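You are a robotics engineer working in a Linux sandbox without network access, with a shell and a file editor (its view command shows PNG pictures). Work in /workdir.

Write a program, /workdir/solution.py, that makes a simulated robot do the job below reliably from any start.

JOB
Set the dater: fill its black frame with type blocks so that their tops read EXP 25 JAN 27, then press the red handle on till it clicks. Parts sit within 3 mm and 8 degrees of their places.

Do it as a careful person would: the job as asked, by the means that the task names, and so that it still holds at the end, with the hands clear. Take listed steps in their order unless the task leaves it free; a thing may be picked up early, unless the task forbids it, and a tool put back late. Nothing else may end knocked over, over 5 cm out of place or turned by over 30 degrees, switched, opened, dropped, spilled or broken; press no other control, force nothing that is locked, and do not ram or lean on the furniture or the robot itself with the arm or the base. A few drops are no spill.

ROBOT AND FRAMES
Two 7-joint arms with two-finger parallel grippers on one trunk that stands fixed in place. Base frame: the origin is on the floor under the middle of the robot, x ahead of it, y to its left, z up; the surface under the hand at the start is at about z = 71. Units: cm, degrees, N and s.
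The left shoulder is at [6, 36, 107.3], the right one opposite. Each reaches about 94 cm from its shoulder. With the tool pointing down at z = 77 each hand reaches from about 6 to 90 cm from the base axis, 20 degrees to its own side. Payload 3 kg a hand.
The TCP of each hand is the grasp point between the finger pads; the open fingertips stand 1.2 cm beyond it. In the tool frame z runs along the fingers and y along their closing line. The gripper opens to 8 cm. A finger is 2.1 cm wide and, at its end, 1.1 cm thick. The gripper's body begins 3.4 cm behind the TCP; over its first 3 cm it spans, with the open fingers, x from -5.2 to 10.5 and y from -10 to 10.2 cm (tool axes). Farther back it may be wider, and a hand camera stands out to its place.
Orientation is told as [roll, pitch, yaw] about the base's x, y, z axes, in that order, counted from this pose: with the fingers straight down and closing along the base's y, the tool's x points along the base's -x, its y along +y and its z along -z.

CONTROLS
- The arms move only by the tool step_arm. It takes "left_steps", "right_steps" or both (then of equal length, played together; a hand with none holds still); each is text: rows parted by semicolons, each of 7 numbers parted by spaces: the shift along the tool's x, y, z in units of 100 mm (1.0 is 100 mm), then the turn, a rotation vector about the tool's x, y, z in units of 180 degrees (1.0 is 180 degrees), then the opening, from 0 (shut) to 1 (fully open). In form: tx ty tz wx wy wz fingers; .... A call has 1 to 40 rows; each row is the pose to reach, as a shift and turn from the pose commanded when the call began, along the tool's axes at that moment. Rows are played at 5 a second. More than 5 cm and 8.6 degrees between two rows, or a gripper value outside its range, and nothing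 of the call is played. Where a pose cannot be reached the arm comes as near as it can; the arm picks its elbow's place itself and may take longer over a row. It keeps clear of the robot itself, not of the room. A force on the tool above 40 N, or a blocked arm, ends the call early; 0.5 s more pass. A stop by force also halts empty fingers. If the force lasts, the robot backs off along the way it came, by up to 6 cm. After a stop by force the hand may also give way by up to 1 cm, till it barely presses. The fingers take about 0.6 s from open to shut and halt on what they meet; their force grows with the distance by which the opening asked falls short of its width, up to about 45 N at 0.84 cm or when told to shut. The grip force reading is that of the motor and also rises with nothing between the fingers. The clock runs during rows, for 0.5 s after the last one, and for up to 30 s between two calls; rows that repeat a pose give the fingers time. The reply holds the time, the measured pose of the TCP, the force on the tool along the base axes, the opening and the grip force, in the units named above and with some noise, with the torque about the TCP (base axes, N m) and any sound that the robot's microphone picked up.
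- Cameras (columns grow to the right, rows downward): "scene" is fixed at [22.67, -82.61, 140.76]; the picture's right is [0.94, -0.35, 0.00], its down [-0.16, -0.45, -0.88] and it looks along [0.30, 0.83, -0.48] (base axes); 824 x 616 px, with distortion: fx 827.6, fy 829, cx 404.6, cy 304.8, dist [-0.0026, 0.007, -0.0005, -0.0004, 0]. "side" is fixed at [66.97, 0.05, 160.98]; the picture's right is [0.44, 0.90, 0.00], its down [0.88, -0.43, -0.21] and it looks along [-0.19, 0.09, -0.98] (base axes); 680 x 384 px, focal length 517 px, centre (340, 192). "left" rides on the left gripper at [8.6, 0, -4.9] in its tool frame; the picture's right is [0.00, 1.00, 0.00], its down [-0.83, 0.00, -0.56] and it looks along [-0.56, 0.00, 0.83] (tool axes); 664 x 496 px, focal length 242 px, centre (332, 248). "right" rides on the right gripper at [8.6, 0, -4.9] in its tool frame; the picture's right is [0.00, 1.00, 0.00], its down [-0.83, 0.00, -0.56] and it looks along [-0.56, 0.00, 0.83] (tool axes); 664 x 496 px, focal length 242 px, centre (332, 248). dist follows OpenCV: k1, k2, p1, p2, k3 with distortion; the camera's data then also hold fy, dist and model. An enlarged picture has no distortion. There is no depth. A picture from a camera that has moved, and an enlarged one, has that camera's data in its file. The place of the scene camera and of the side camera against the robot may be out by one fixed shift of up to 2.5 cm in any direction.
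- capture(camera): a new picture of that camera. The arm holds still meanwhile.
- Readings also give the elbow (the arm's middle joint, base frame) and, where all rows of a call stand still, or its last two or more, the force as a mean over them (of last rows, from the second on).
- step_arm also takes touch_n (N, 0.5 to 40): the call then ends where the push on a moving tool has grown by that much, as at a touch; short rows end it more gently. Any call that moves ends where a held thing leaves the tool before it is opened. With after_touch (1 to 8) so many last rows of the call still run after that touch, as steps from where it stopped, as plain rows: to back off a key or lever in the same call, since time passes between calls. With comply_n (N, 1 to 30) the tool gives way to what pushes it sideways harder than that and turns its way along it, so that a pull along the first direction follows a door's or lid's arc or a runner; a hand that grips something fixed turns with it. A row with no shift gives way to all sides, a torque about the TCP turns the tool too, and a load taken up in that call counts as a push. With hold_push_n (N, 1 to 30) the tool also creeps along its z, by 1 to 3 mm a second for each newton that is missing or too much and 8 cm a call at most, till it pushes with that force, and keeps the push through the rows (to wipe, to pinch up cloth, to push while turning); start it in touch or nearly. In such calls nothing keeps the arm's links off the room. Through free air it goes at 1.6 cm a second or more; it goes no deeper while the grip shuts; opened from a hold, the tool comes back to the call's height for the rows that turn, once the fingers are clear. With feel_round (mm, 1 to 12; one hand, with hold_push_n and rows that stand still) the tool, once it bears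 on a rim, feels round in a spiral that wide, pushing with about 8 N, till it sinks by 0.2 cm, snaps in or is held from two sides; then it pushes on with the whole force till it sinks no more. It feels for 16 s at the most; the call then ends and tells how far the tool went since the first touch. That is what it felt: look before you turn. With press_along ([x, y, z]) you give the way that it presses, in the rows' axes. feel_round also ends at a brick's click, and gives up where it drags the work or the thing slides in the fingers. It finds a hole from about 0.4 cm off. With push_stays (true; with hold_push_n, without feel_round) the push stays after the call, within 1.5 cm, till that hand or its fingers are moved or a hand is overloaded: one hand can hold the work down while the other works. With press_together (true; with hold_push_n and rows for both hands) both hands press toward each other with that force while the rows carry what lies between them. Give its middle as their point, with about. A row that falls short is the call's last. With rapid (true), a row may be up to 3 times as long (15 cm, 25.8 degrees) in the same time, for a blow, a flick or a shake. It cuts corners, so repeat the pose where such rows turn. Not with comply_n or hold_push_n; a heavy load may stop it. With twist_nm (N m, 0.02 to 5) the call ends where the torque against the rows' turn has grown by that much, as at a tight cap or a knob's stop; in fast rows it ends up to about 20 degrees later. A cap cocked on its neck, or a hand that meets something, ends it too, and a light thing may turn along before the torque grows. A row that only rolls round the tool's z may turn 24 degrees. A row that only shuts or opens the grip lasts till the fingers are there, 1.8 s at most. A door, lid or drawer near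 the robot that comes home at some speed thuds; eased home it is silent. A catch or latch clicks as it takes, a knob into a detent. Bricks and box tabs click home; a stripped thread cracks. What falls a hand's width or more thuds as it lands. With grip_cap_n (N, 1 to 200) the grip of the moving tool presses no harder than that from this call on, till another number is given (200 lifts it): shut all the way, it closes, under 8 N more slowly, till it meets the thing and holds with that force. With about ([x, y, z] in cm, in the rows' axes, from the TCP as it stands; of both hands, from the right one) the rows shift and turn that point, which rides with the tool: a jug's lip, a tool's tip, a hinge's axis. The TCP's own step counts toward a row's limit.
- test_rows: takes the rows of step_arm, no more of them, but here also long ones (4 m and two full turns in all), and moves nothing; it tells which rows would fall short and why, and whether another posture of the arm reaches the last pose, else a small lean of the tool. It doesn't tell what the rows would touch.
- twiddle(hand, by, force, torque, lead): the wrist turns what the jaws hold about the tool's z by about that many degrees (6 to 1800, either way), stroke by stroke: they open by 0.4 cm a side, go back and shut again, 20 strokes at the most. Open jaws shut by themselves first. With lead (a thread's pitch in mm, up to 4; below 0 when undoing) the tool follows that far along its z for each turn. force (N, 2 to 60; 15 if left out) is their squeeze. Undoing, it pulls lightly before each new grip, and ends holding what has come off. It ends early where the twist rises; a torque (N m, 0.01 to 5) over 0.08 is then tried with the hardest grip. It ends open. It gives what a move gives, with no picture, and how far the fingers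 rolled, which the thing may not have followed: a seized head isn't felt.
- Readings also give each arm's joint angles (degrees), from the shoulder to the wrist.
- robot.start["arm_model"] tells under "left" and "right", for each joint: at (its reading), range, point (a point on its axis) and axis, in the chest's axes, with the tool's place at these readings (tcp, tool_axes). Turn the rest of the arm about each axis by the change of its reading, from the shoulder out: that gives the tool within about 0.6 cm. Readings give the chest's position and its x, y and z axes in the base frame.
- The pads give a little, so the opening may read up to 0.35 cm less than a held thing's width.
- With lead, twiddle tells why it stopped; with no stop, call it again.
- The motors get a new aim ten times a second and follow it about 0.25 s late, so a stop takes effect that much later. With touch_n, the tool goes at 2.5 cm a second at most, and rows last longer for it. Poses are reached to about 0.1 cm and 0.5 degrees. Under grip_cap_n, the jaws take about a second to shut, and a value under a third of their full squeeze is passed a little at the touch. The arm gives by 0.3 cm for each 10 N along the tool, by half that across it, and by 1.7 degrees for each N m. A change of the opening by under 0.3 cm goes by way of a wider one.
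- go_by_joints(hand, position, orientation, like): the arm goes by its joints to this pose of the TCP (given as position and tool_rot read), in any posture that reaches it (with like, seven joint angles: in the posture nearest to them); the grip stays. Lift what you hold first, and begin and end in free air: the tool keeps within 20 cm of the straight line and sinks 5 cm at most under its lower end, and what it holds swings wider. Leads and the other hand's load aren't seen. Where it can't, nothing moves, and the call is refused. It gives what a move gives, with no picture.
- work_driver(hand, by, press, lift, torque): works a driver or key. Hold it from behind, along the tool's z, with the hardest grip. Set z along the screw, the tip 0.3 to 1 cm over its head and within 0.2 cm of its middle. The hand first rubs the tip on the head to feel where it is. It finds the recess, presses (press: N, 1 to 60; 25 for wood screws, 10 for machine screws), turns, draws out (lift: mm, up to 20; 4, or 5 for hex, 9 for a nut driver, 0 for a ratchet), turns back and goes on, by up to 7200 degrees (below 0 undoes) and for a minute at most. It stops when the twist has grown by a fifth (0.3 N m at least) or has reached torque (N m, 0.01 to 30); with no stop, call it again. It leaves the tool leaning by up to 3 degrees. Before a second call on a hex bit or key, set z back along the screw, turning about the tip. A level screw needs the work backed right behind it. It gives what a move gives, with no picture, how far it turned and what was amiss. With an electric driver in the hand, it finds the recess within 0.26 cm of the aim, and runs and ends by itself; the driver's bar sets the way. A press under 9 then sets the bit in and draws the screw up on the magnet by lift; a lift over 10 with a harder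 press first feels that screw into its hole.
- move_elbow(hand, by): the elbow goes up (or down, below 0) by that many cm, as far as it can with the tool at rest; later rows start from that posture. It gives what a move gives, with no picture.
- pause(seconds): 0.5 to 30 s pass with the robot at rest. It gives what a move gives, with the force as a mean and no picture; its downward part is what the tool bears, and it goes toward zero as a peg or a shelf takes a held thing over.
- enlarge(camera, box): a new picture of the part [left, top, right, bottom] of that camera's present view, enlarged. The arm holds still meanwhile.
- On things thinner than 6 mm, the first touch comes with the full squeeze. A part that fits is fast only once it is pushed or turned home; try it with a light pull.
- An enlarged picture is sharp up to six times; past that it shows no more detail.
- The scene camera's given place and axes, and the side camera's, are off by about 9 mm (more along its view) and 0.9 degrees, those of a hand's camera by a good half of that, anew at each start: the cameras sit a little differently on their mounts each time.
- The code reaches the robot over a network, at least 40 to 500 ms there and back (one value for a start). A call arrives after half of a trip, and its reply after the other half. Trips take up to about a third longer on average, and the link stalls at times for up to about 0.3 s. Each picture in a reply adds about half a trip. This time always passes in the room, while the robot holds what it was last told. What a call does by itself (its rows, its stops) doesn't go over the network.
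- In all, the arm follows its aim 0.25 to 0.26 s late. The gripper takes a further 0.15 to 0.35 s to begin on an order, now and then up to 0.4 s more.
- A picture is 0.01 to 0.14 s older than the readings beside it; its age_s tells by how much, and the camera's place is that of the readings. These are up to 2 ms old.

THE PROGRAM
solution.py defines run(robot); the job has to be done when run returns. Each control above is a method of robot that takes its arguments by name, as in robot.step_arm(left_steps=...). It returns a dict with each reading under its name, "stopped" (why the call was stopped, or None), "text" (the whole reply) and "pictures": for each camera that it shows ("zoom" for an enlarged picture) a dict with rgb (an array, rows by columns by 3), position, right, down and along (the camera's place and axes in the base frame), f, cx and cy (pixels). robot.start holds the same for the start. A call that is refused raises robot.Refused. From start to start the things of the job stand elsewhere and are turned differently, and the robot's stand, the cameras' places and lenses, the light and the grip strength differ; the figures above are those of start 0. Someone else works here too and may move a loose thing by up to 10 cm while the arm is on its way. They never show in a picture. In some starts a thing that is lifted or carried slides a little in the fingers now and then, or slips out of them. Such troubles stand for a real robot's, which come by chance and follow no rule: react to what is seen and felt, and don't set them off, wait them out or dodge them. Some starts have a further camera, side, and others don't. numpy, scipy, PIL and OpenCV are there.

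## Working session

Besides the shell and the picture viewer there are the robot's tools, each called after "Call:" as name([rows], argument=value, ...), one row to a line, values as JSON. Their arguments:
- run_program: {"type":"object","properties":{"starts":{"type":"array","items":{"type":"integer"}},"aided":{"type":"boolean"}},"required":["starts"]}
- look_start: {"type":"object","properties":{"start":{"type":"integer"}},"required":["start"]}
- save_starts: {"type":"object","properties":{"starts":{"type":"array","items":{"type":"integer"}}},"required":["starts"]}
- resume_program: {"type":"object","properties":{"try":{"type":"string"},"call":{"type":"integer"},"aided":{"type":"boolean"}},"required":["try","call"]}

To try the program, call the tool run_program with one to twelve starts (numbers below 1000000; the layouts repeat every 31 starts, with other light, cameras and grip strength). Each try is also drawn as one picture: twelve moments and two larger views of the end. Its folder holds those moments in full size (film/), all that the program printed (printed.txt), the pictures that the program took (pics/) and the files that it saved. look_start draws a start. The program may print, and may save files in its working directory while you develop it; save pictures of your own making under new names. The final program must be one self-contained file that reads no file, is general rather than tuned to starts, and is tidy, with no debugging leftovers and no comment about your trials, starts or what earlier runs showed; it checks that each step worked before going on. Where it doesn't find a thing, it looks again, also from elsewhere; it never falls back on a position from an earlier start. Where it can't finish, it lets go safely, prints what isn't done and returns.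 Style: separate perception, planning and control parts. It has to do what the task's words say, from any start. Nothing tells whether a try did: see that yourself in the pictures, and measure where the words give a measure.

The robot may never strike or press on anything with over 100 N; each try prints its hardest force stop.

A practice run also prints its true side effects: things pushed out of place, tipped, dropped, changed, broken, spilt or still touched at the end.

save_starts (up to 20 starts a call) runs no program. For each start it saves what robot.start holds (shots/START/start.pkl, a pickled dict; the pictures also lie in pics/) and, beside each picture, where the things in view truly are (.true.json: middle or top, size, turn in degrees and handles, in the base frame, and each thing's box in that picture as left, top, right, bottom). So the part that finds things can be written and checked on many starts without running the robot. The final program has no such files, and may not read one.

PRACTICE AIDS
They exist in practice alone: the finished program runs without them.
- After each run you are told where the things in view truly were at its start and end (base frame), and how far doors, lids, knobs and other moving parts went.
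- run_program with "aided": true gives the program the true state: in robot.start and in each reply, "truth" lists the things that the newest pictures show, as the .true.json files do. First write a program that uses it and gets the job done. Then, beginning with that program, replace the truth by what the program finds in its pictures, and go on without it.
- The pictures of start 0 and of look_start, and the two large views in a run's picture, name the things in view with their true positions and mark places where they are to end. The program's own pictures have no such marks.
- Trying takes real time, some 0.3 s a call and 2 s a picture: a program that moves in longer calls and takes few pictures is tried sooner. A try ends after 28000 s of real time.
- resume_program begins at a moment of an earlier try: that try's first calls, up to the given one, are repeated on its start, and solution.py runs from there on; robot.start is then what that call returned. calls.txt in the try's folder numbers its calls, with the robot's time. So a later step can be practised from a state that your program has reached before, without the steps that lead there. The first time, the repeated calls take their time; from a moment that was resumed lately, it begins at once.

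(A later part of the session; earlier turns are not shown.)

View /workdir/dev/m_side.png

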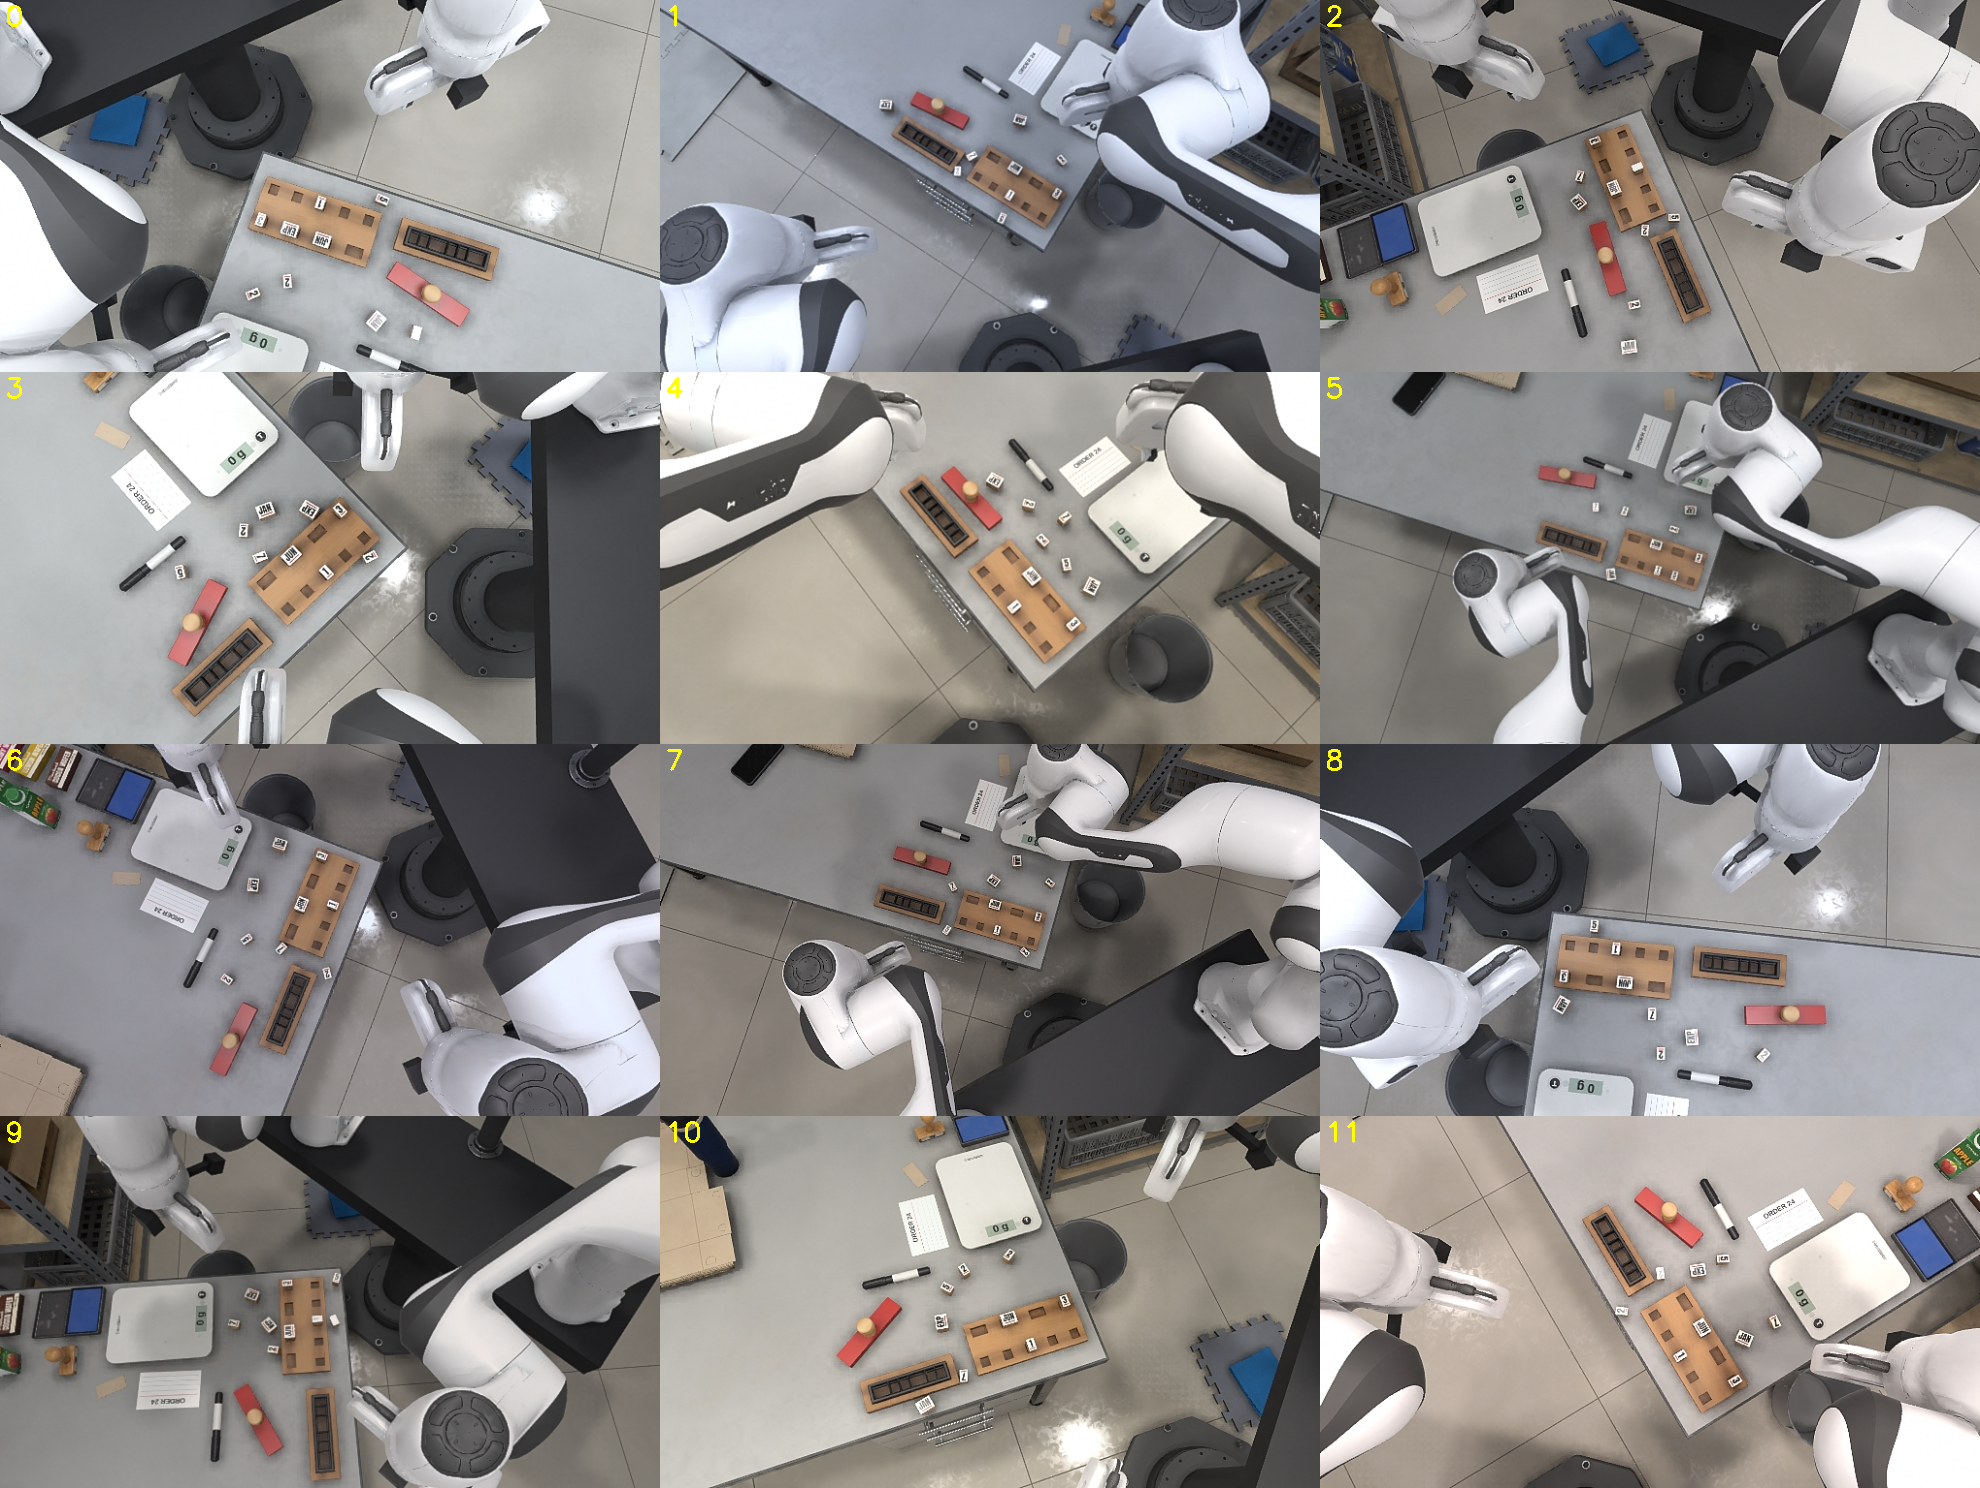

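View /workdir/dev/m_scene.png

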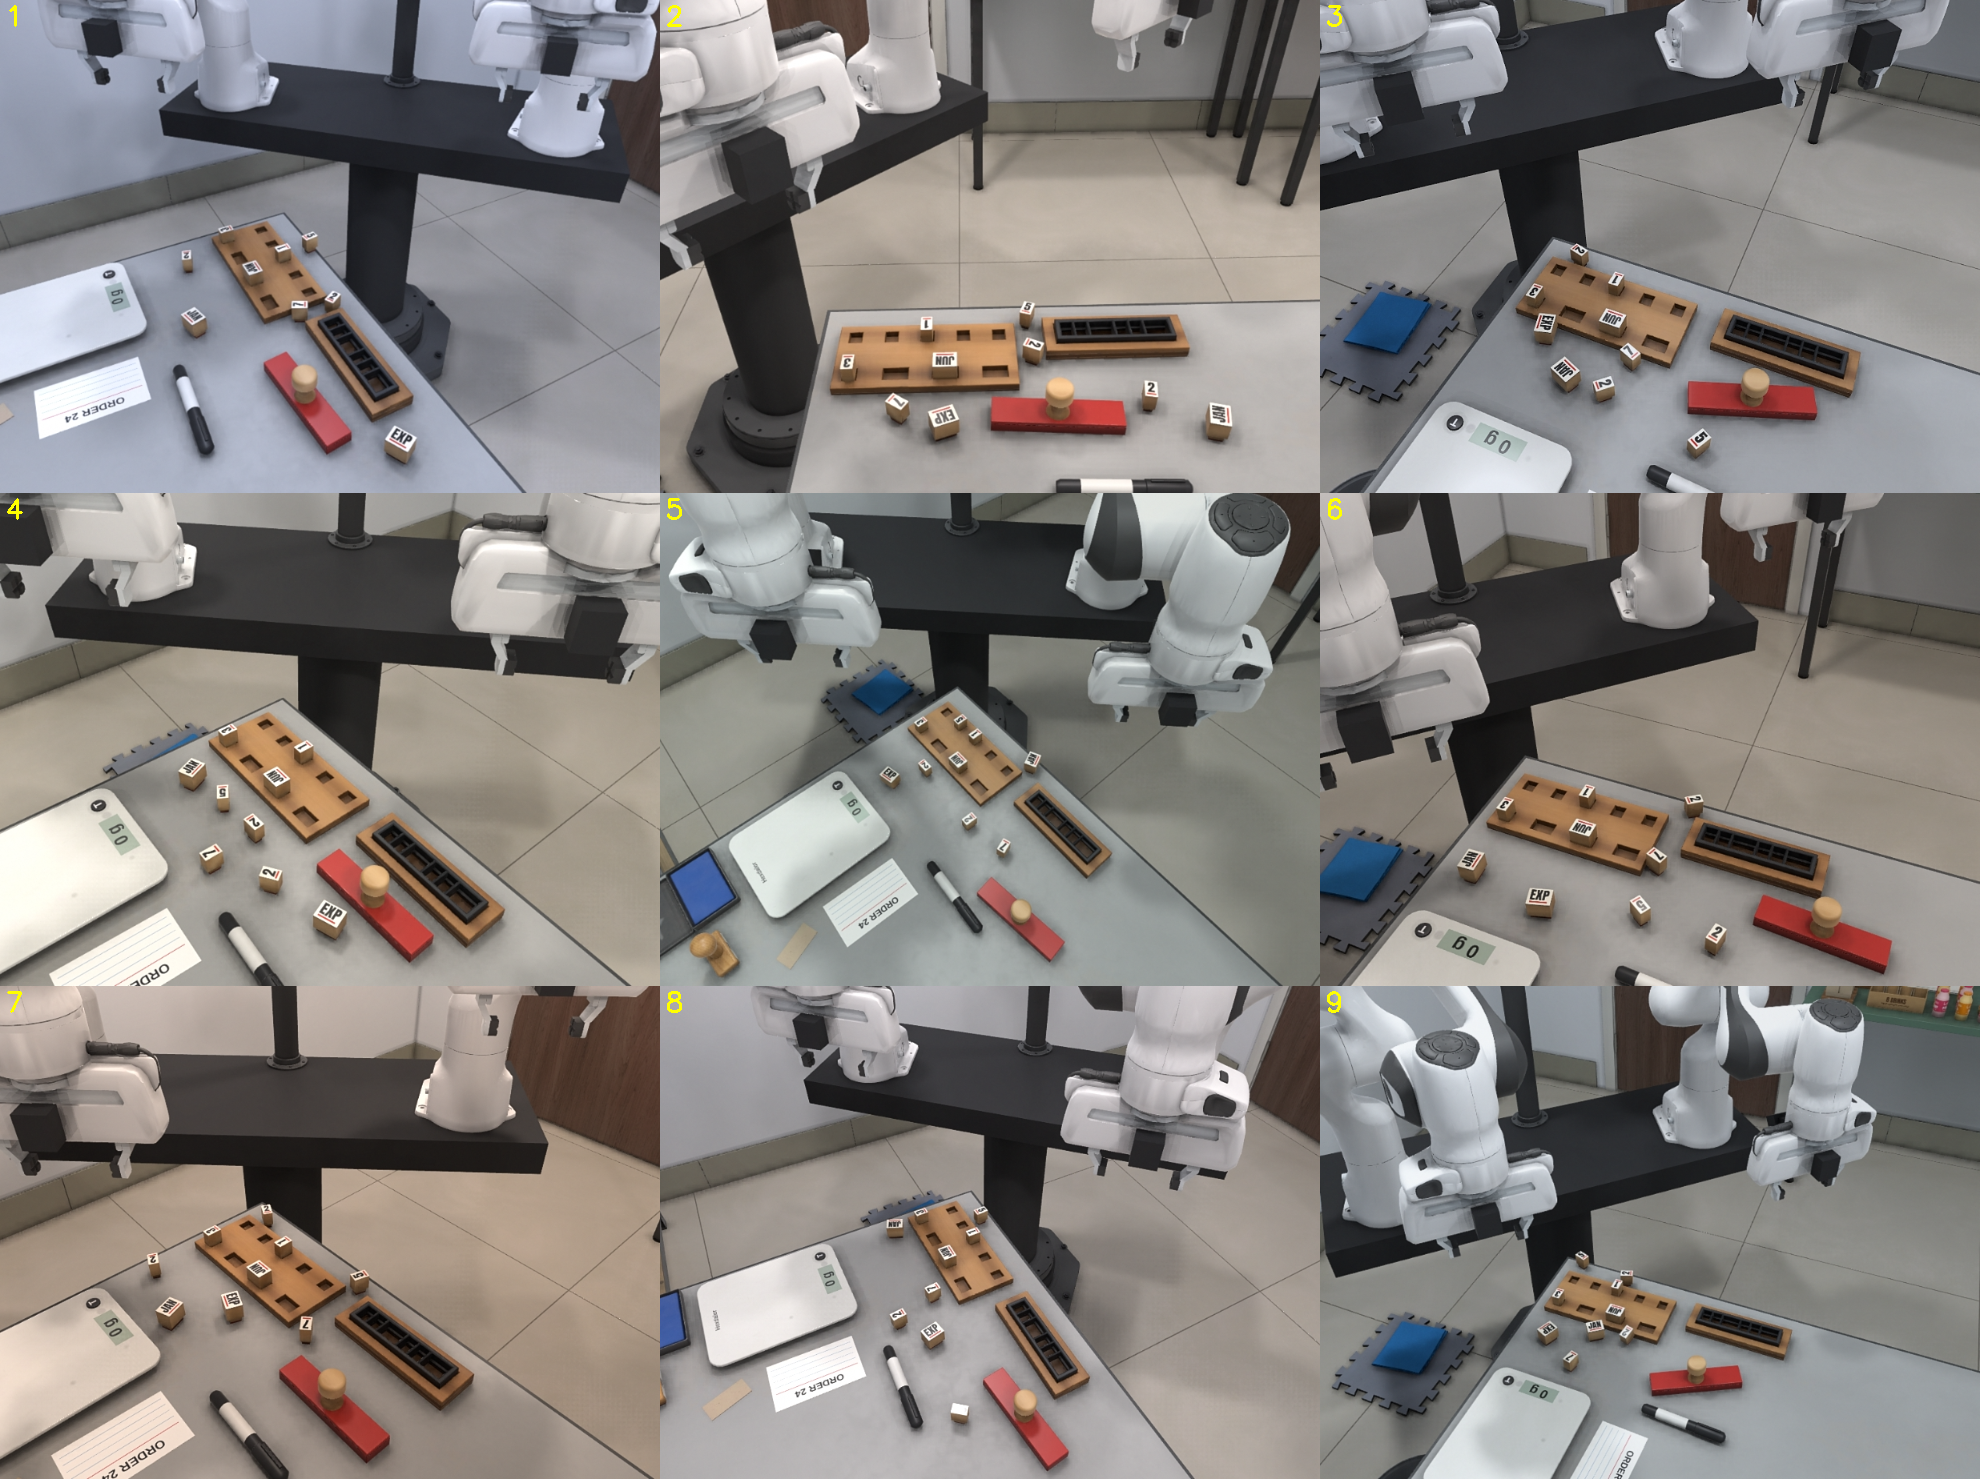

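```bash
cd /workdir; cat > solution.py <<'E'
import numpy as np, pickle
from scipy.spatial.transform import Rotation as Rot
R0=np.diag([-1.,1,-1])
def rot(rpy): return Rot.from_euler('xyz',rpy,degrees=True).as_matrix()@R0
LOG=[]
class Arm:
    def __init__(s,robot,hand):
        s.r=robot;s.h=hand;s.p=np.array(robot.start[hand+'_position']);s.R=rot(robot.start[hand+'_tool_rot']);s.g=1.0
    def go(s,p,R=None,g=None,step=3.0,**k):
        p=np.array(p,float);R=s.R if R is None else R; g=s.g if g is None else g
        d=s.R.T@(p-s.p); w=Rot.from_matrix(s.R.T@R).as_rotvec(degrees=True)
        n=int(max(1,np.ceil(np.linalg.norm(d)/step),np.ceil(np.linalg.norm(w)/8)))
        rows=['%.5f %.5f %.5f %.5f %.5f %.5f %.3f'%(*(d*i/n/10),*(w*i/n/180),g) for i in range(1,n+1)]
        rep=s.r.step_arm(**{s.h+'_steps':'; '.join(rows)},**k)
        s.p=p;s.R=R;s.g=g
        print('GO',p,rep['text'],list(rep['pictures']))
        return rep
def run(robot):
    def keep(n,r):
        LOG.append((n,r)); print(n, {k:{a:(b.shape if a=='rgb' else b) for a,b in v.items()} for k,v in r['pictures'].items()}, r['time'] if 'time' in r else None)
    keep('sc1',robot.enlarge(camera='scene',box=[400,280,560,400]))
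    keep('sc2',robot.enlarge(camera='scene',box=[330,340,510,490]))
    keep('sd1',robot.enlarge(camera='side',box=[390,215,530,340]))
    L=Arm(robot,'left')
    L.go([70,21,92],rot([0,0,-45]))
    keep('l1',robot.capture(camera='left'))
    keep('l1z',robot.enlarge(camera='left',box=[166,0,498,248]))
    L.go([72,19.2,82],rot([0,0,-45]))
    keep('l2',robot.capture(camera='left'))
    keep('l2z',robot.enlarge(camera='left',box=[166,50,498,298]))
    L.go([69.6,21.6,78],rot([0,0,-45]))
    keep('l3',robot.capture(camera='left'))
    keep('l3z',robot.enlarge(camera='left',box=[166,100,498,348]))
    L.go([74.8,5.1,84],rot([0,0,-45]))
    keep('l4',robot.capture(camera='left'))
    keep('l4z',robot.enlarge(camera='left',box=[166,50,498,298]))
    pickle.dump(LOG,open('log.pkl','wb'))
E
```

```text
(no output)
```

Call:
run_program(starts=[0], aided=true)

```text
start 0: the program ran to its end; ended at 9 s after 15 calls; force stops 0; side effects: none; picture: runs/003_start0/film.png
truly, at the start (base frame, cm): exp type block middle [54.8, -1.1, 72.9], turned -135.0 degrees; two type block middle [62.5, -5.2, 72.5], turned -114.0 degrees; five type block middle [57.2, 15.6, 72.5], turned -51.0 degrees; jan type block middle [74.8, 5.1, 72.5], turned -69.0 degrees; two type block middle [61.8, -11.3, 72.5], turned -4.0 degrees; seven type block middle [79.4, 10.1, 72.5], turned -134.0 degrees; dater handle middle [74.9, 15.1, 73.8], turned -151.0 degrees; kitchen scale tare button middle [65.0, -17.6, 72.9], slid to -0.0 (shut 0.0, open 0.2); kitchen scale middle [75.0, -19.8, 71.9], turned -135.0 degrees; one type block middle [53.0, 5.7, 72.9], turned -135.0 degrees; dater frame middle [69.6, 21.6, 72.8], turned -135.0 degrees; jun type block middle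 [58.9, 3.1, 72.9], turned -135.0 degrees; three type block middle [51.1, -4.8, 72.9], turned -135.0 degrees; order card middle [83.8, -8.1, 71.0], turned -47.0 degrees; ink pad middle [86.6, -37.1, 71.8], turned -135.0 degrees; card offcut middle [91.2, -17.7, 71.0], turned -115.0 degrees
truly, at the end (base frame, cm): exp type block middle [54.8, -1.1, 72.9], turned -135.0 degrees; two type block middle [62.5, -5.2, 72.5], turned -114.0 degrees; five type block middle [57.2, 15.6, 72.5], turned -51.0 degrees; jan type block middle [74.8, 5.1, 72.5], turned -69.0 degrees; two type block middle [61.8, -11.3, 72.5], turned -4.0 degrees; seven type block middle [79.4, 10.1, 72.5], turned -134.0 degrees; dater handle middle [74.9, 15.1, 73.8], turned -151.0 degrees; black marker pen middle [82.0, 4.5, 71.9], turned 135.0 degrees; marker cap middle [85.6, 7.8, 72.0], turned 134.0 degrees; jun type block middle [58.9, 3.1, 72.9], turned -135.0 degrees; dater frame middle [69.6, 21.6, 72.8], turned -135.0 degrees; order card middle [83.8, -8.1, 71.0], turned -47.0 degrees; one type block middle [53.0, 5.7, 72.9], turned -135.0 degrees; kitchen scale tare button middle [65.0, -17.6, 72.9], slid to -0.0 (shut 0.0, open 0.2); kitchen scale middle [75.0, -19.8, 71.9], turned -135.0 degrees; three type block middle [51.1, -4.8, 72.9], turned -135.0 degrees
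truly, parts that move: kitchen scale tare button slides from 0 (shut) to 2 (open) mm: -0 at the start, -0 to -0 on the way, -0 at the end; top cabinet drawer slides from 0 (shut) to 455 (open) mm: 0 at the start, 0 to 0 on the way, 0 at the end
0.02, 0.03, -0.03]
left_finger_gap: 7.96
left_gripper_force: 0.0
left_joint angles: [7.2, 42.2, 5.8, 102.5, -6.3, 35.3, -28.2]
left_elbow: [32.94, 31.94, 125.31]
right_position: [66.87, -19.46, 103.63]
right_tool_rot: [0.0, 0.0, 0.0]
right_wrist_force: [0.0, 0.4, 1.0]
right_ft_torque: [-0.01, -0.01, -0.01]
right_finger_gap: 7.99
right_gripper_force: 0.0
right_joint angles: [10.6, 16.0, 5.1, 102.5, -1.6, 61.5, 16.2]
right_elbow: [21.94, -32.5, 135.31]
left joints allow a turn about the tool's z of: [210.0, -180.0]
chest position: [-0.02, 0.02, 107.29]
chest axes: [[1.0, 0.0, 0.0002], [0.0, 1.0, 0.0], [-0.0002, 0.0, 1.0]] []
l3 {'left': {'position': array([63.37, 27.73, 82.9 ]), 'right': array([ 0.7043,  0.7099, -0.001 ]), 'down': array([ 0.5852, -0.5799,  0.5668]), 'along': array([ 0.4018, -0.3997, -0.8239]), 'f': 242.5, 'cx': 332.0, 'cy': 248.0, 'age_s': 0.035, 'rgb': (496, 664, 3)}} None
l3z {'zoom': {'position': array([63.37, 27.71, 82.91]), 'right': array([ 0.7044,  0.7098, -0.0011]), 'down': array([ 0.5854, -0.5801,  0.5664]), 'along': array([ 0.4014, -0.3996, -0.8241]), 'f': 485.1, 'cx': 332.0, 'cy': 296.0, 'age_s': 0.032, 'rgb': (496, 664, 3)}} None
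GO [74.8  5.1 84. ] time: 8.9
left_position: [74.77, 5.27, 84.12]
left_tool_rot: [-0.1, -0.1, -44.7]
left_wrist_force: [-0.3, 0.3, -0.2]
left_ft_torque: [-0.01, 0.01, 0.06]
left_finger_gap: 7.96
left_gripper_force: 0.0
left_joint angles: [19.2, 53.1, 7.0, 71.7, -6.6, 55.5, -17.5]
left_elbow: [34.34, 25.24, 119.73]
right_position: [66.89, -19.44, 103.62]
right_tool_rot: [0.0, 0.0, 0.0]
right_wrist_force: [-0.3, 0.1, 0.0]
right_ft_torque: [-0.02, 0.02, -0.03]
right_finger_gap: 7.99
right_gripper_force: 0.2
right_joint angles: [10.6, 16.0, 5.1, 102.5, -1.6, 61.5, 16.2]
right_elbow: [21.94, -32.5, 135.31]
left joints allow a turn about the tool's z of: [210.0, -150.0]
chest position: [0.0, 0.03, 107.29]
chest axes: [[1.0, 0.0, 0.0], [0.0, 1.0, -0.0001], [0.0, 0.0001, 1.0]] []
l4 {'left': {'position': array([68.53, 11.31, 88.92]), 'right': array([ 0.7043,  0.7099, -0.0016]), 'down': array([ 0.5863, -0.5806,  0.5648]), 'along': array([ 0.4001, -0.3988, -0.8252]), 'f': 242.5, 'cx': 332.0, 'cy': 248.0, 'age_s': 0.036, 'rgb': (496, 664, 3)}} None
l4z {'zoom': {'position': array([68.54, 11.33, 88.93]), 'right': array([ 0.7044,  0.7098, -0.0016]), 'down': array([ 0.5859, -0.5803,  0.5655]), 'along': array([ 0.4006, -0.3993, -0.8247]), 'f': 485.1, 'cx': 332.0, 'cy': 396.0, 'age_s': 0.023, 'rgb': (496, 664, 3)}} None
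```

```bash
cd /workdir; ls -R runs/003_start0 | head -60; cat runs/003_start0/calls.txt | cut -c1-250; head -c 3000 runs/003_start0/printed.txt
```

```text
runs/003_start0:
calls.txt
film
film.png
log.pkl
pics
printed.txt
solution.py

runs/003_start0/film:
00_0s.png
01_0s.png
02_0s.png
03_5s.png
04_5s.png
05_5s.png
06_5s.png
07_5s.png
08_5s.png
09_9s.png
10_9s.png
11_9s.png

runs/003_start0/pics:
000_left.json
000_left.png
000_right.json
000_right.png
000_scene.json
000_scene.png
000_side.json
000_side.png
001_zoom.json
001_zoom.png
002_zoom.json
002_zoom.png
003_zoom.json
003_zoom.png
005_left.json
005_left.png
006_zoom.json
006_zoom.png
008_left.json
008_left.png
010_zoom.json
010_zoom.png
012_left.json
012_left.png
013_zoom.json
013_zoom.png
015_left.json
015_left.png
016_zoom.json
016_zoom.png
1 0.1 s enlarge
2 0.4 s enlarge
3 0.6 s enlarge
4 3.0 s step_arm
5 3.1 s capture
6 3.4 s enlarge
7 4.9 s step_arm
8 5.0 s capture
9 5.3 s enlarge
10 6.4 s step_arm
11 6.5 s capture
12 6.8 s enlarge
13 8.9 s step_arm
14 9.1 s capture
15 9.3 s enlarge
sc1 {'zoom': {'position': array([ 22.67, -82.61, 140.76]), 'right': array([ 0.9383, -0.3457,  0.    ]), 'down': array([-0.1644, -0.4461, -0.8798]), 'along': array([ 0.3042,  0.8255, -0.4754]), 'f': 4234.7, 'cx': 25.8, 'cy': 126.4, 'age_s': 0.018, 'rgb': (613, 824, 3)}} None
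sc2 {'zoom': {'position': array([ 22.67, -82.61, 140.76]), 'right': array([ 0.9383, -0.3457,  0.    ]), 'down': array([-0.1644, -0.4461, -0.8798]), 'along': array([ 0.3042,  0.8255, -0.4754]), 'f': 3386.4, 'cx': 348.7, 'cy': -144.0, 'age_s': 0.025, 'rgb': (613, 824, 3)}} None
sd1 {'zoom': {'position': array([6.6970e+01, 5.0000e-02, 1.6098e+02]), 'right': array([0.4442, 0.8959, 0.    ]), 'down': array([ 0.8753, -0.434 , -0.2135]), 'along': array([-0.1913,  0.0948, -0.9769]), 'f': 1587.1, 'cx': -28.6, 'cy': -70.7, 'age_s': 0.027, 'rgb': (384, 680, 3)}} None
GO [70. 21. 92.] time: 3.0
left_position: [69.94, 20.93, 92.03]
left_tool_rot: [-0.2, -0.2, -45.0]
left_wrist_force: [0.1, -1.3, 0.9]
left_ft_torque: [0.04, -0.01, 0.05]
left_finger_gap: 7.96
left_gripper_force: 0.1
left_joint angles: [6.8, 28.5, 7.2, 101.9, -4.2, 49.9, -29.2]
left_elbow: [28.11, 32.36, 131.3]
right_position: [66.86, -19.45, 103.63]
right_tool_rot: [0.0, 0.0, 0.0]
right_wrist_force: [-0.6, 0.0, 1.4]
right_ft_torque: [0.0, -0.06, 0.04]
right_finger_gap: 7.99
right_gripper_force: 0.2
right_joint angles: [10.6, 16.0, 5.1, 102.5, -1.6, 61.5, 16.2]
right_elbow: [21.94, -32.5, 135.31]
left joints allow a turn about the tool's z of: [210.0, -180.0]
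chest position: [-0.02, 0.02, 107.29]
chest axes: [[1.0, 0.0, 0.0002], [0.0, 1.0, 0.0], [-0.0002, 0.0, 1.0]] []
l1 {'left': {'position': array([63.76, 27.05, 96.8 ]), 'right': array([ 0.7057,  0.7085, -0.0024]), 'down': array([ 0.5858, -0.5815,  0.5646]), 'along': array([ 0.3986, -0.3998, -0.8254]), 'f': 242.5, 'cx': 332.0, 'cy': 248.0, 'age_s': 0.043, 'rgb': (496, 664, 3)}} None
l1z {'zoom': {'position': array([63.73, 27.06, 96.82]), 'right': array([ 0.7051,  0.7091, -0.0014]), 'down': array([ 0.5853, -0.5808,  0.5658]), 'along': array([ 0.4004, -0.3997, -0.8246]), 'f': 485.1, 'cx': 332.0, 'cy': 496.0, 'age_s': 0.027, 'rgb': (496, 664, 3)}} None
GO [72.  19.2 82. ] time: 4.9
left_position: [72.05, 19.2, 82.12]
left_tool_rot: [-0.1, -0.2, -44.8]
left_wrist_force: [0.6, 0.2, 0.2]
left_ft_torque: [0.02, 0.02, -0.02]
left_finger_gap: 7.96
left_gripper_force: 0.1
left_joint angles: [8.8, 41.9, 6.2, 95.5, -5.8, 42.7, -27.1]
left_elbow: [32.98, 30.84, 125.21]
right_position: [66.86, -19.46, 103.63]
right_tool_rot: [0.0, 0.0, 0.0]
right_wrist_force: [-0.1, 1.0, 0.9]
right_ft_torque: [-0.01, 0.0, 0.03]
right_finger_gap: 7.99
right_gripper_force: 0.1
right_joint angles: [10.6, 16.0, 5.1, 102.5, -1.6, 61.5, 16.2]
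right_elbow: [21.94, -32.5, 135.31]
left joints allow a turn about the tool's z of: [200.0, -170.0]
chest position: [-0.02, 0.02, 107.29]
chest axes: [[1.0, 0.0, 0.0002], [0.0, 1.0, 0.0], [-0.0002, 0.0, 1.0]] []
l2 {'left': {'position': array([65.84, 25.31, 86.92]), 'right
```

```bash
cd /workdir; cat > dev/tile.py <<'E'
import cv2, numpy as np, sys
out=sys.argv[1]; cols=int(sys.argv[2]); fs=sys.argv[3:]
ims=[cv2.imread(f) for f in fs]
W=max(i.shape[1] for i in ims); H=max(i.shape[0] for i in ims)
for i,f in zip(ims,fs): cv2.putText(i,f.split('/')[-1],(5,20),0,0.6,(0,255,255),2)
ims=[cv2.copyMakeBorder(i,0,H-i.shape[0],0,W-i.shape[1],0) for i in ims]
while len(ims)%cols: ims.append(np.zeros_like(ims[0]))
cv2.imwrite(out,np.vstack([np.hstack(ims[i:i+cols]) for i in range(0,len(ims),cols)]))
E
P=runs/003_start0/pics; python3 dev/tile.py dev/t1.png 2 $P/001_zoom.png $P/002_zoom.png $P/003_zoom.png; python3 dev/tile.py dev/t2.png 3 $P/005_left.png $P/008_left.png $P/012_left.png $P/006_zoom.png $P/010_zoom.png $P/013_zoom.png $P/015_left.png $P/016_zoom.png
```

```text
(no output)
```

View /workdir/dev/t1.png

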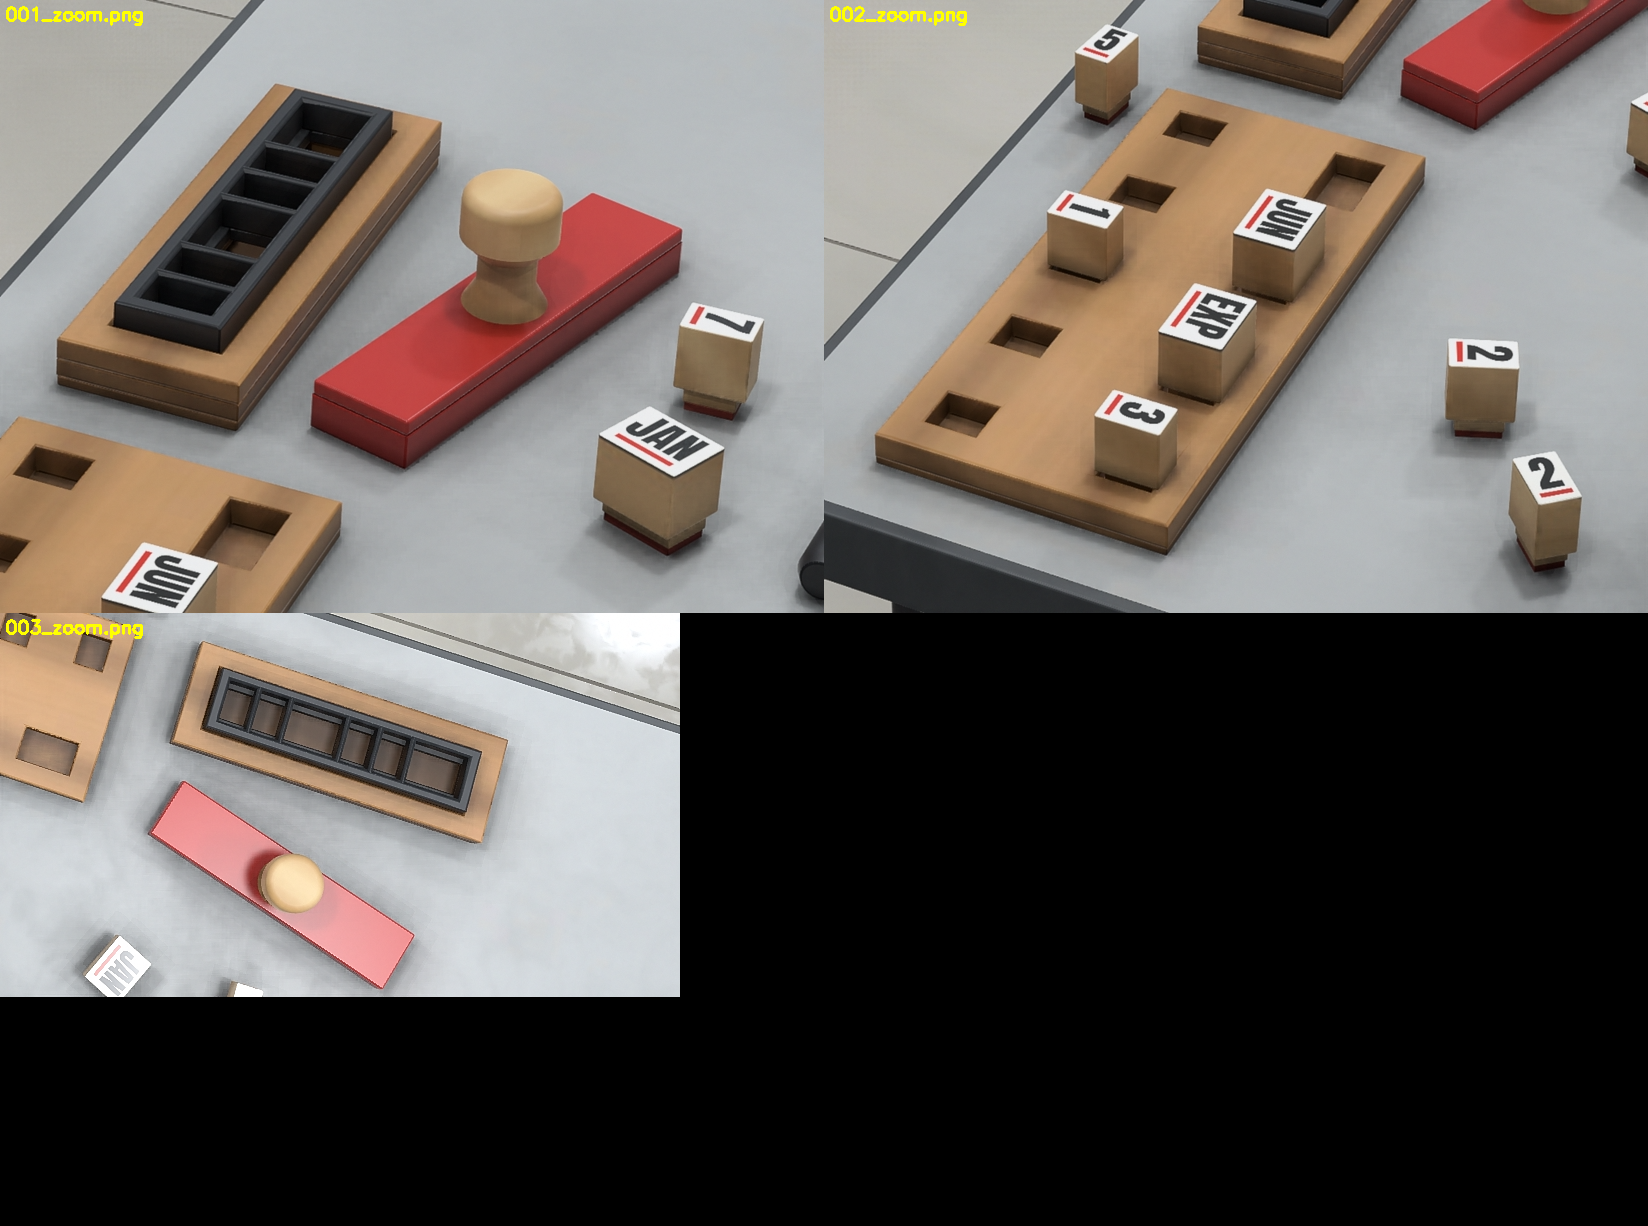

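View /workdir/dev/t2.png

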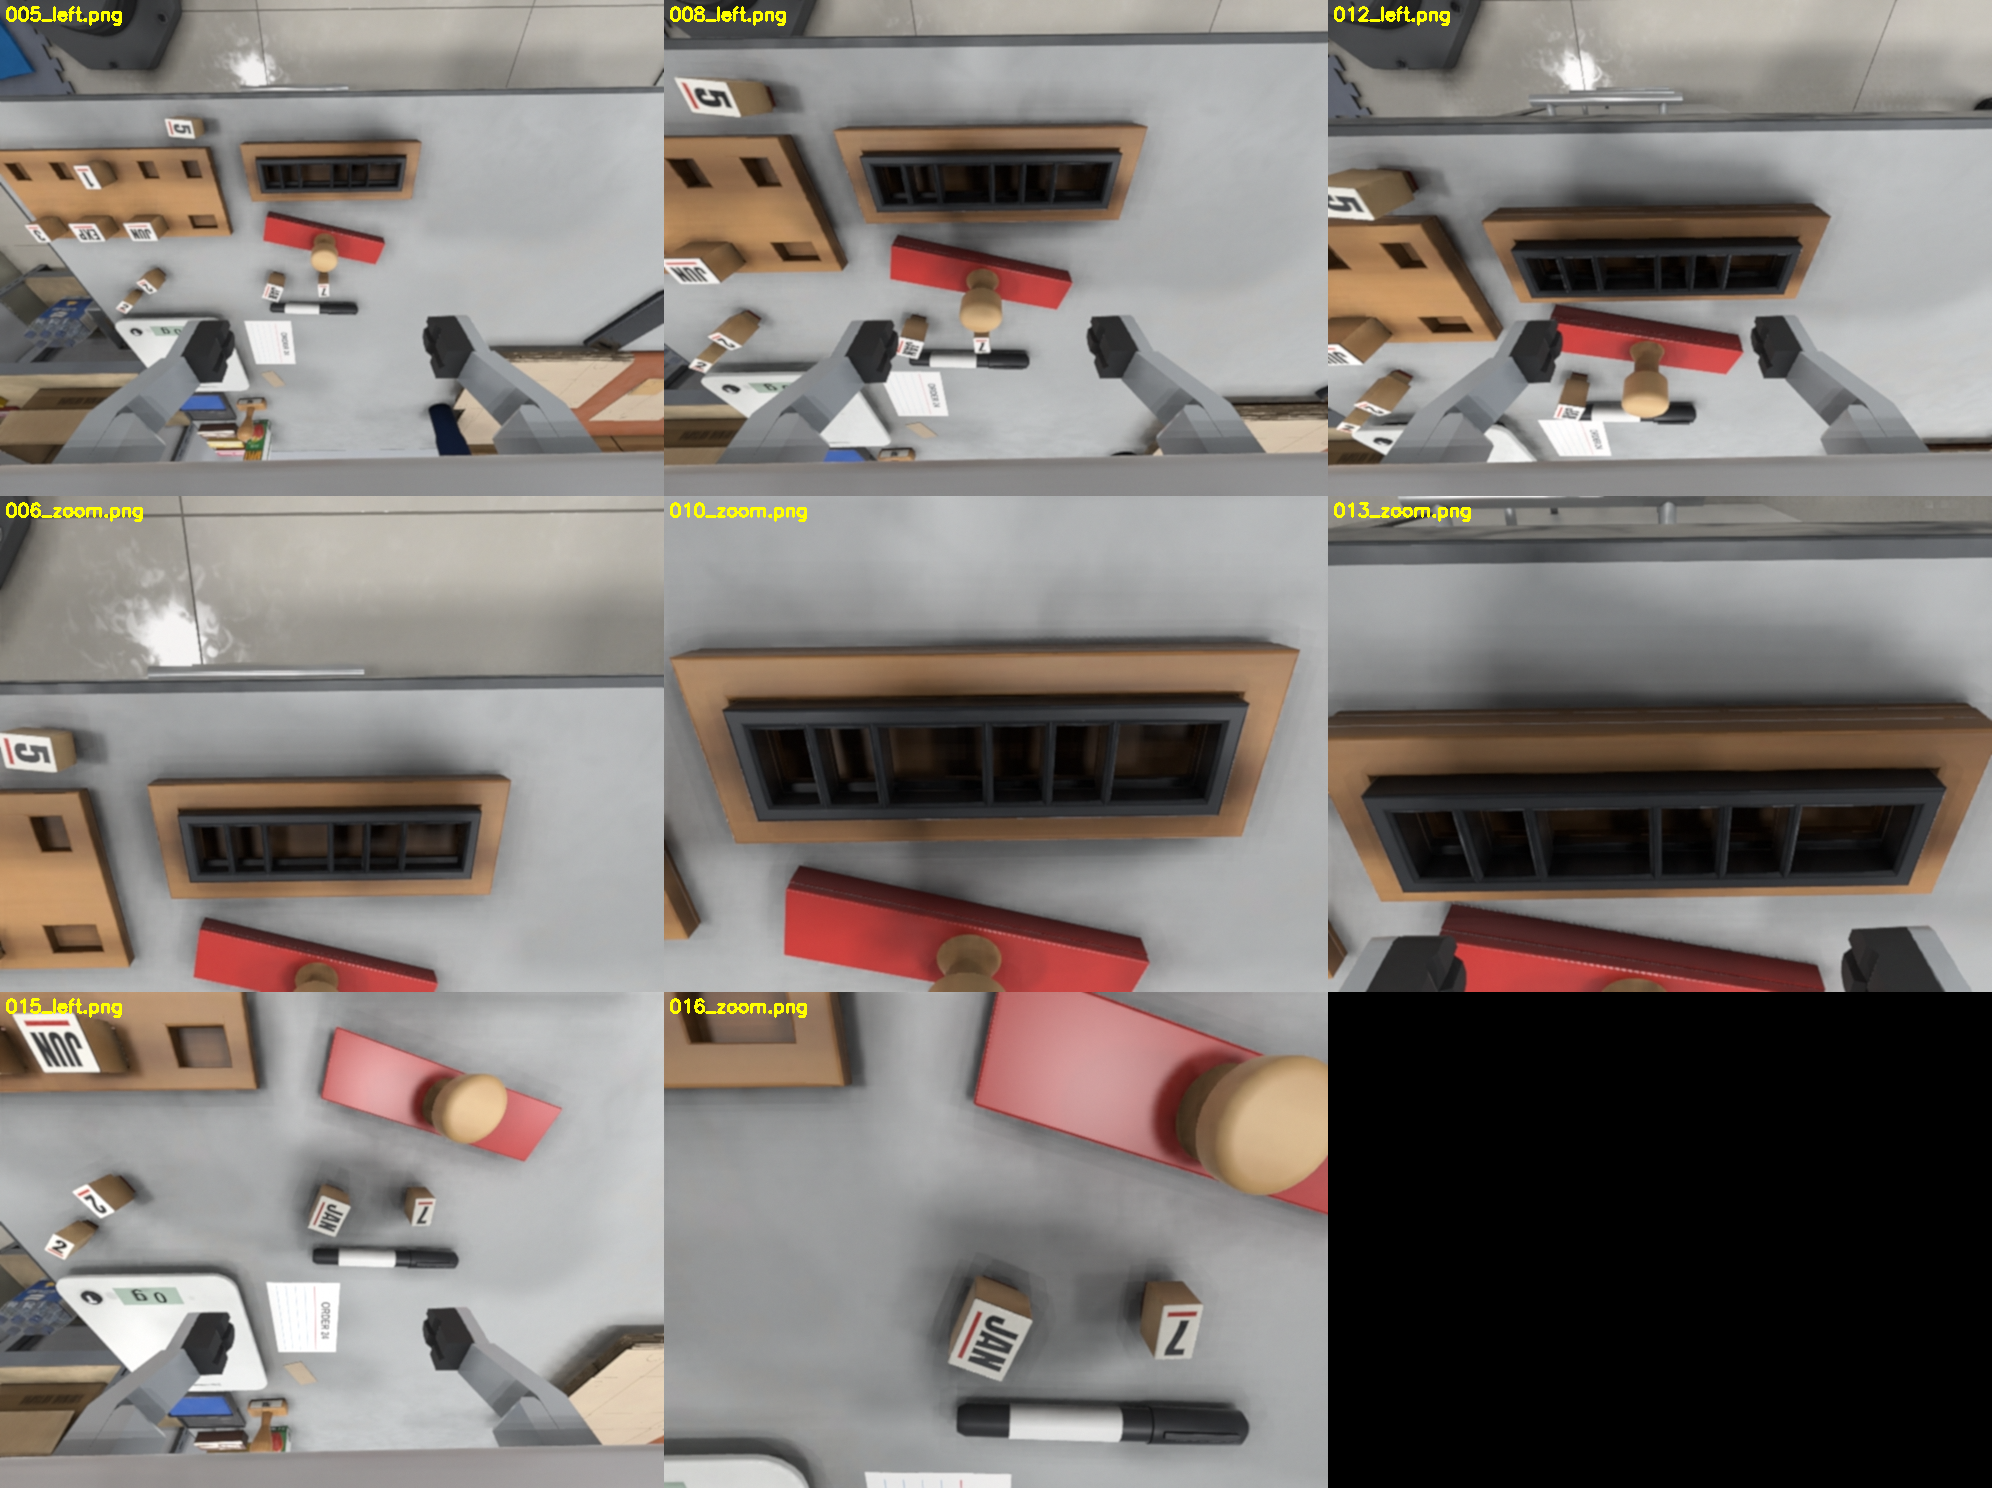

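```bash
cd /workdir; cat > dev/reach.py <<'E'
import pickle, json, glob, sys, numpy as np
for s in range(0,24):
    th={}
    for f in glob.glob(f'shots/{s}/pics/*.true.json'):
        for t in json.load(open(f))['things']:
            th[(t['name'],tuple(t.get('centre',[])))]=t
    o=[]
    for k,t in sorted(th.items()):
        if ('block' in k[0] or 'dater' in k[0]) and k[0].split()[0] not in('one','three','jun'):
            c=t['centre']; dl=np.hypot(c[0]-6,c[1]-36); dr=np.hypot(c[0]-6,c[1]+36)
            if dl>77 or 'frame' in k[0]: o.append('%s L%.0f R%.0f%s'%(k[0].replace(' type block','').replace('dater ',''),dl,dr,' !!' if min(dl,dr)>78.5 else ''))
    print(s,' | '.join(o))
E
python3 dev/reach.py
cat > dev/rect.py <<'E'
import cv2, json, numpy as np
def load(p):
    c=json.load(open(p+'.json')); c['rgb']=cv2.imread(p+'.png')[:,:,::-1].copy(); return c
def proj(c,P):
    R=np.array([c['right'],c['down'],c['along']]); q=(P-np.array(c['position']))@R.T
    return np.stack([c['f']*q[...,0]/q[...,2]+c['cx'],c['f']*q[...,1]/q[...,2]+c['cy']],-1)
def rect(c,o,yaw,w,h,s):
    u=(np.arange(int(w*s))+.5)/s-w/2; v=h/2-(np.arange(int(h*s))+.5)/s
    U,V=np.meshgrid(u,v); a=np.radians(yaw)
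    P=np.array(o)+U[...,None]*[np.cos(a),np.sin(a),0]+V[...,None]*[-np.sin(a),np.cos(a),0]
    m=proj(c,P).astype(np.float32)-.5
    return cv2.remap(c['rgb'],m[...,0],m[...,1],cv2.INTER_CUBIC)
if __name__=='__main__':
    ims=[rect(load('runs/003_start0/pics/'+n),[69.6,21.6,73.5],-135,19,7,90) for n in('010_zoom','003_zoom','001_zoom')]
    im=np.vstack(ims); im=((im/255.)**0.6*255).astype(np.uint8)
    cv2.imwrite('dev/t1.png',im[:,:,::-1])
E
python3 dev/rect.py
```

```text
0 frame L65 R86 | seven L78 R87
1 frame L72 R82 | handle L81 R86 !! | exp L80 R96 !! | jan L83 R72 | two L78 R59
2 frame L72 R82 | handle L80 R77 | exp L79 R66 | jan L88 R94 !! | two L82 R86 !!
3 frame L67 R81 | five L80 R79 !!
4 frame L61 R76
5 frame L61 R86 | handle L77 R93
6 frame L58 R81
7 
8 frame L65 R86 | two L81 R93 !!
9 frame L61 R76
10 frame L74 R87 | handle L87 R94 !! | exp L79 R80 !! | five L84 R80 !! | two L84 R69 | two L85 R77
11 frame L74 R78 | handle L86 R82 !! | exp L82 R71 | five L87 R73 | jan L81 R58 | seven L88 R61
12 frame L72 R82 | handle L81 R66 | jan L80 R84 !! | two L83 R58 | two L87 R86 !!
13 frame L65 R76 | handle L78 R82 | two L78 R59 | two L78 R72
14 frame L58 R81
15 frame L58 R81
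16 frame L61 R86
17 frame L56 R76
18 frame L61 R76
19 frame L65 R86
20 frame L63 R81
21 frame L68 R91 | exp L80 R92 !!
22 frame L70 R86 | handle L82 R97 !! | jan L79 R76
23 frame L67 R81 | handle L77 R83 | two L78 R67
```

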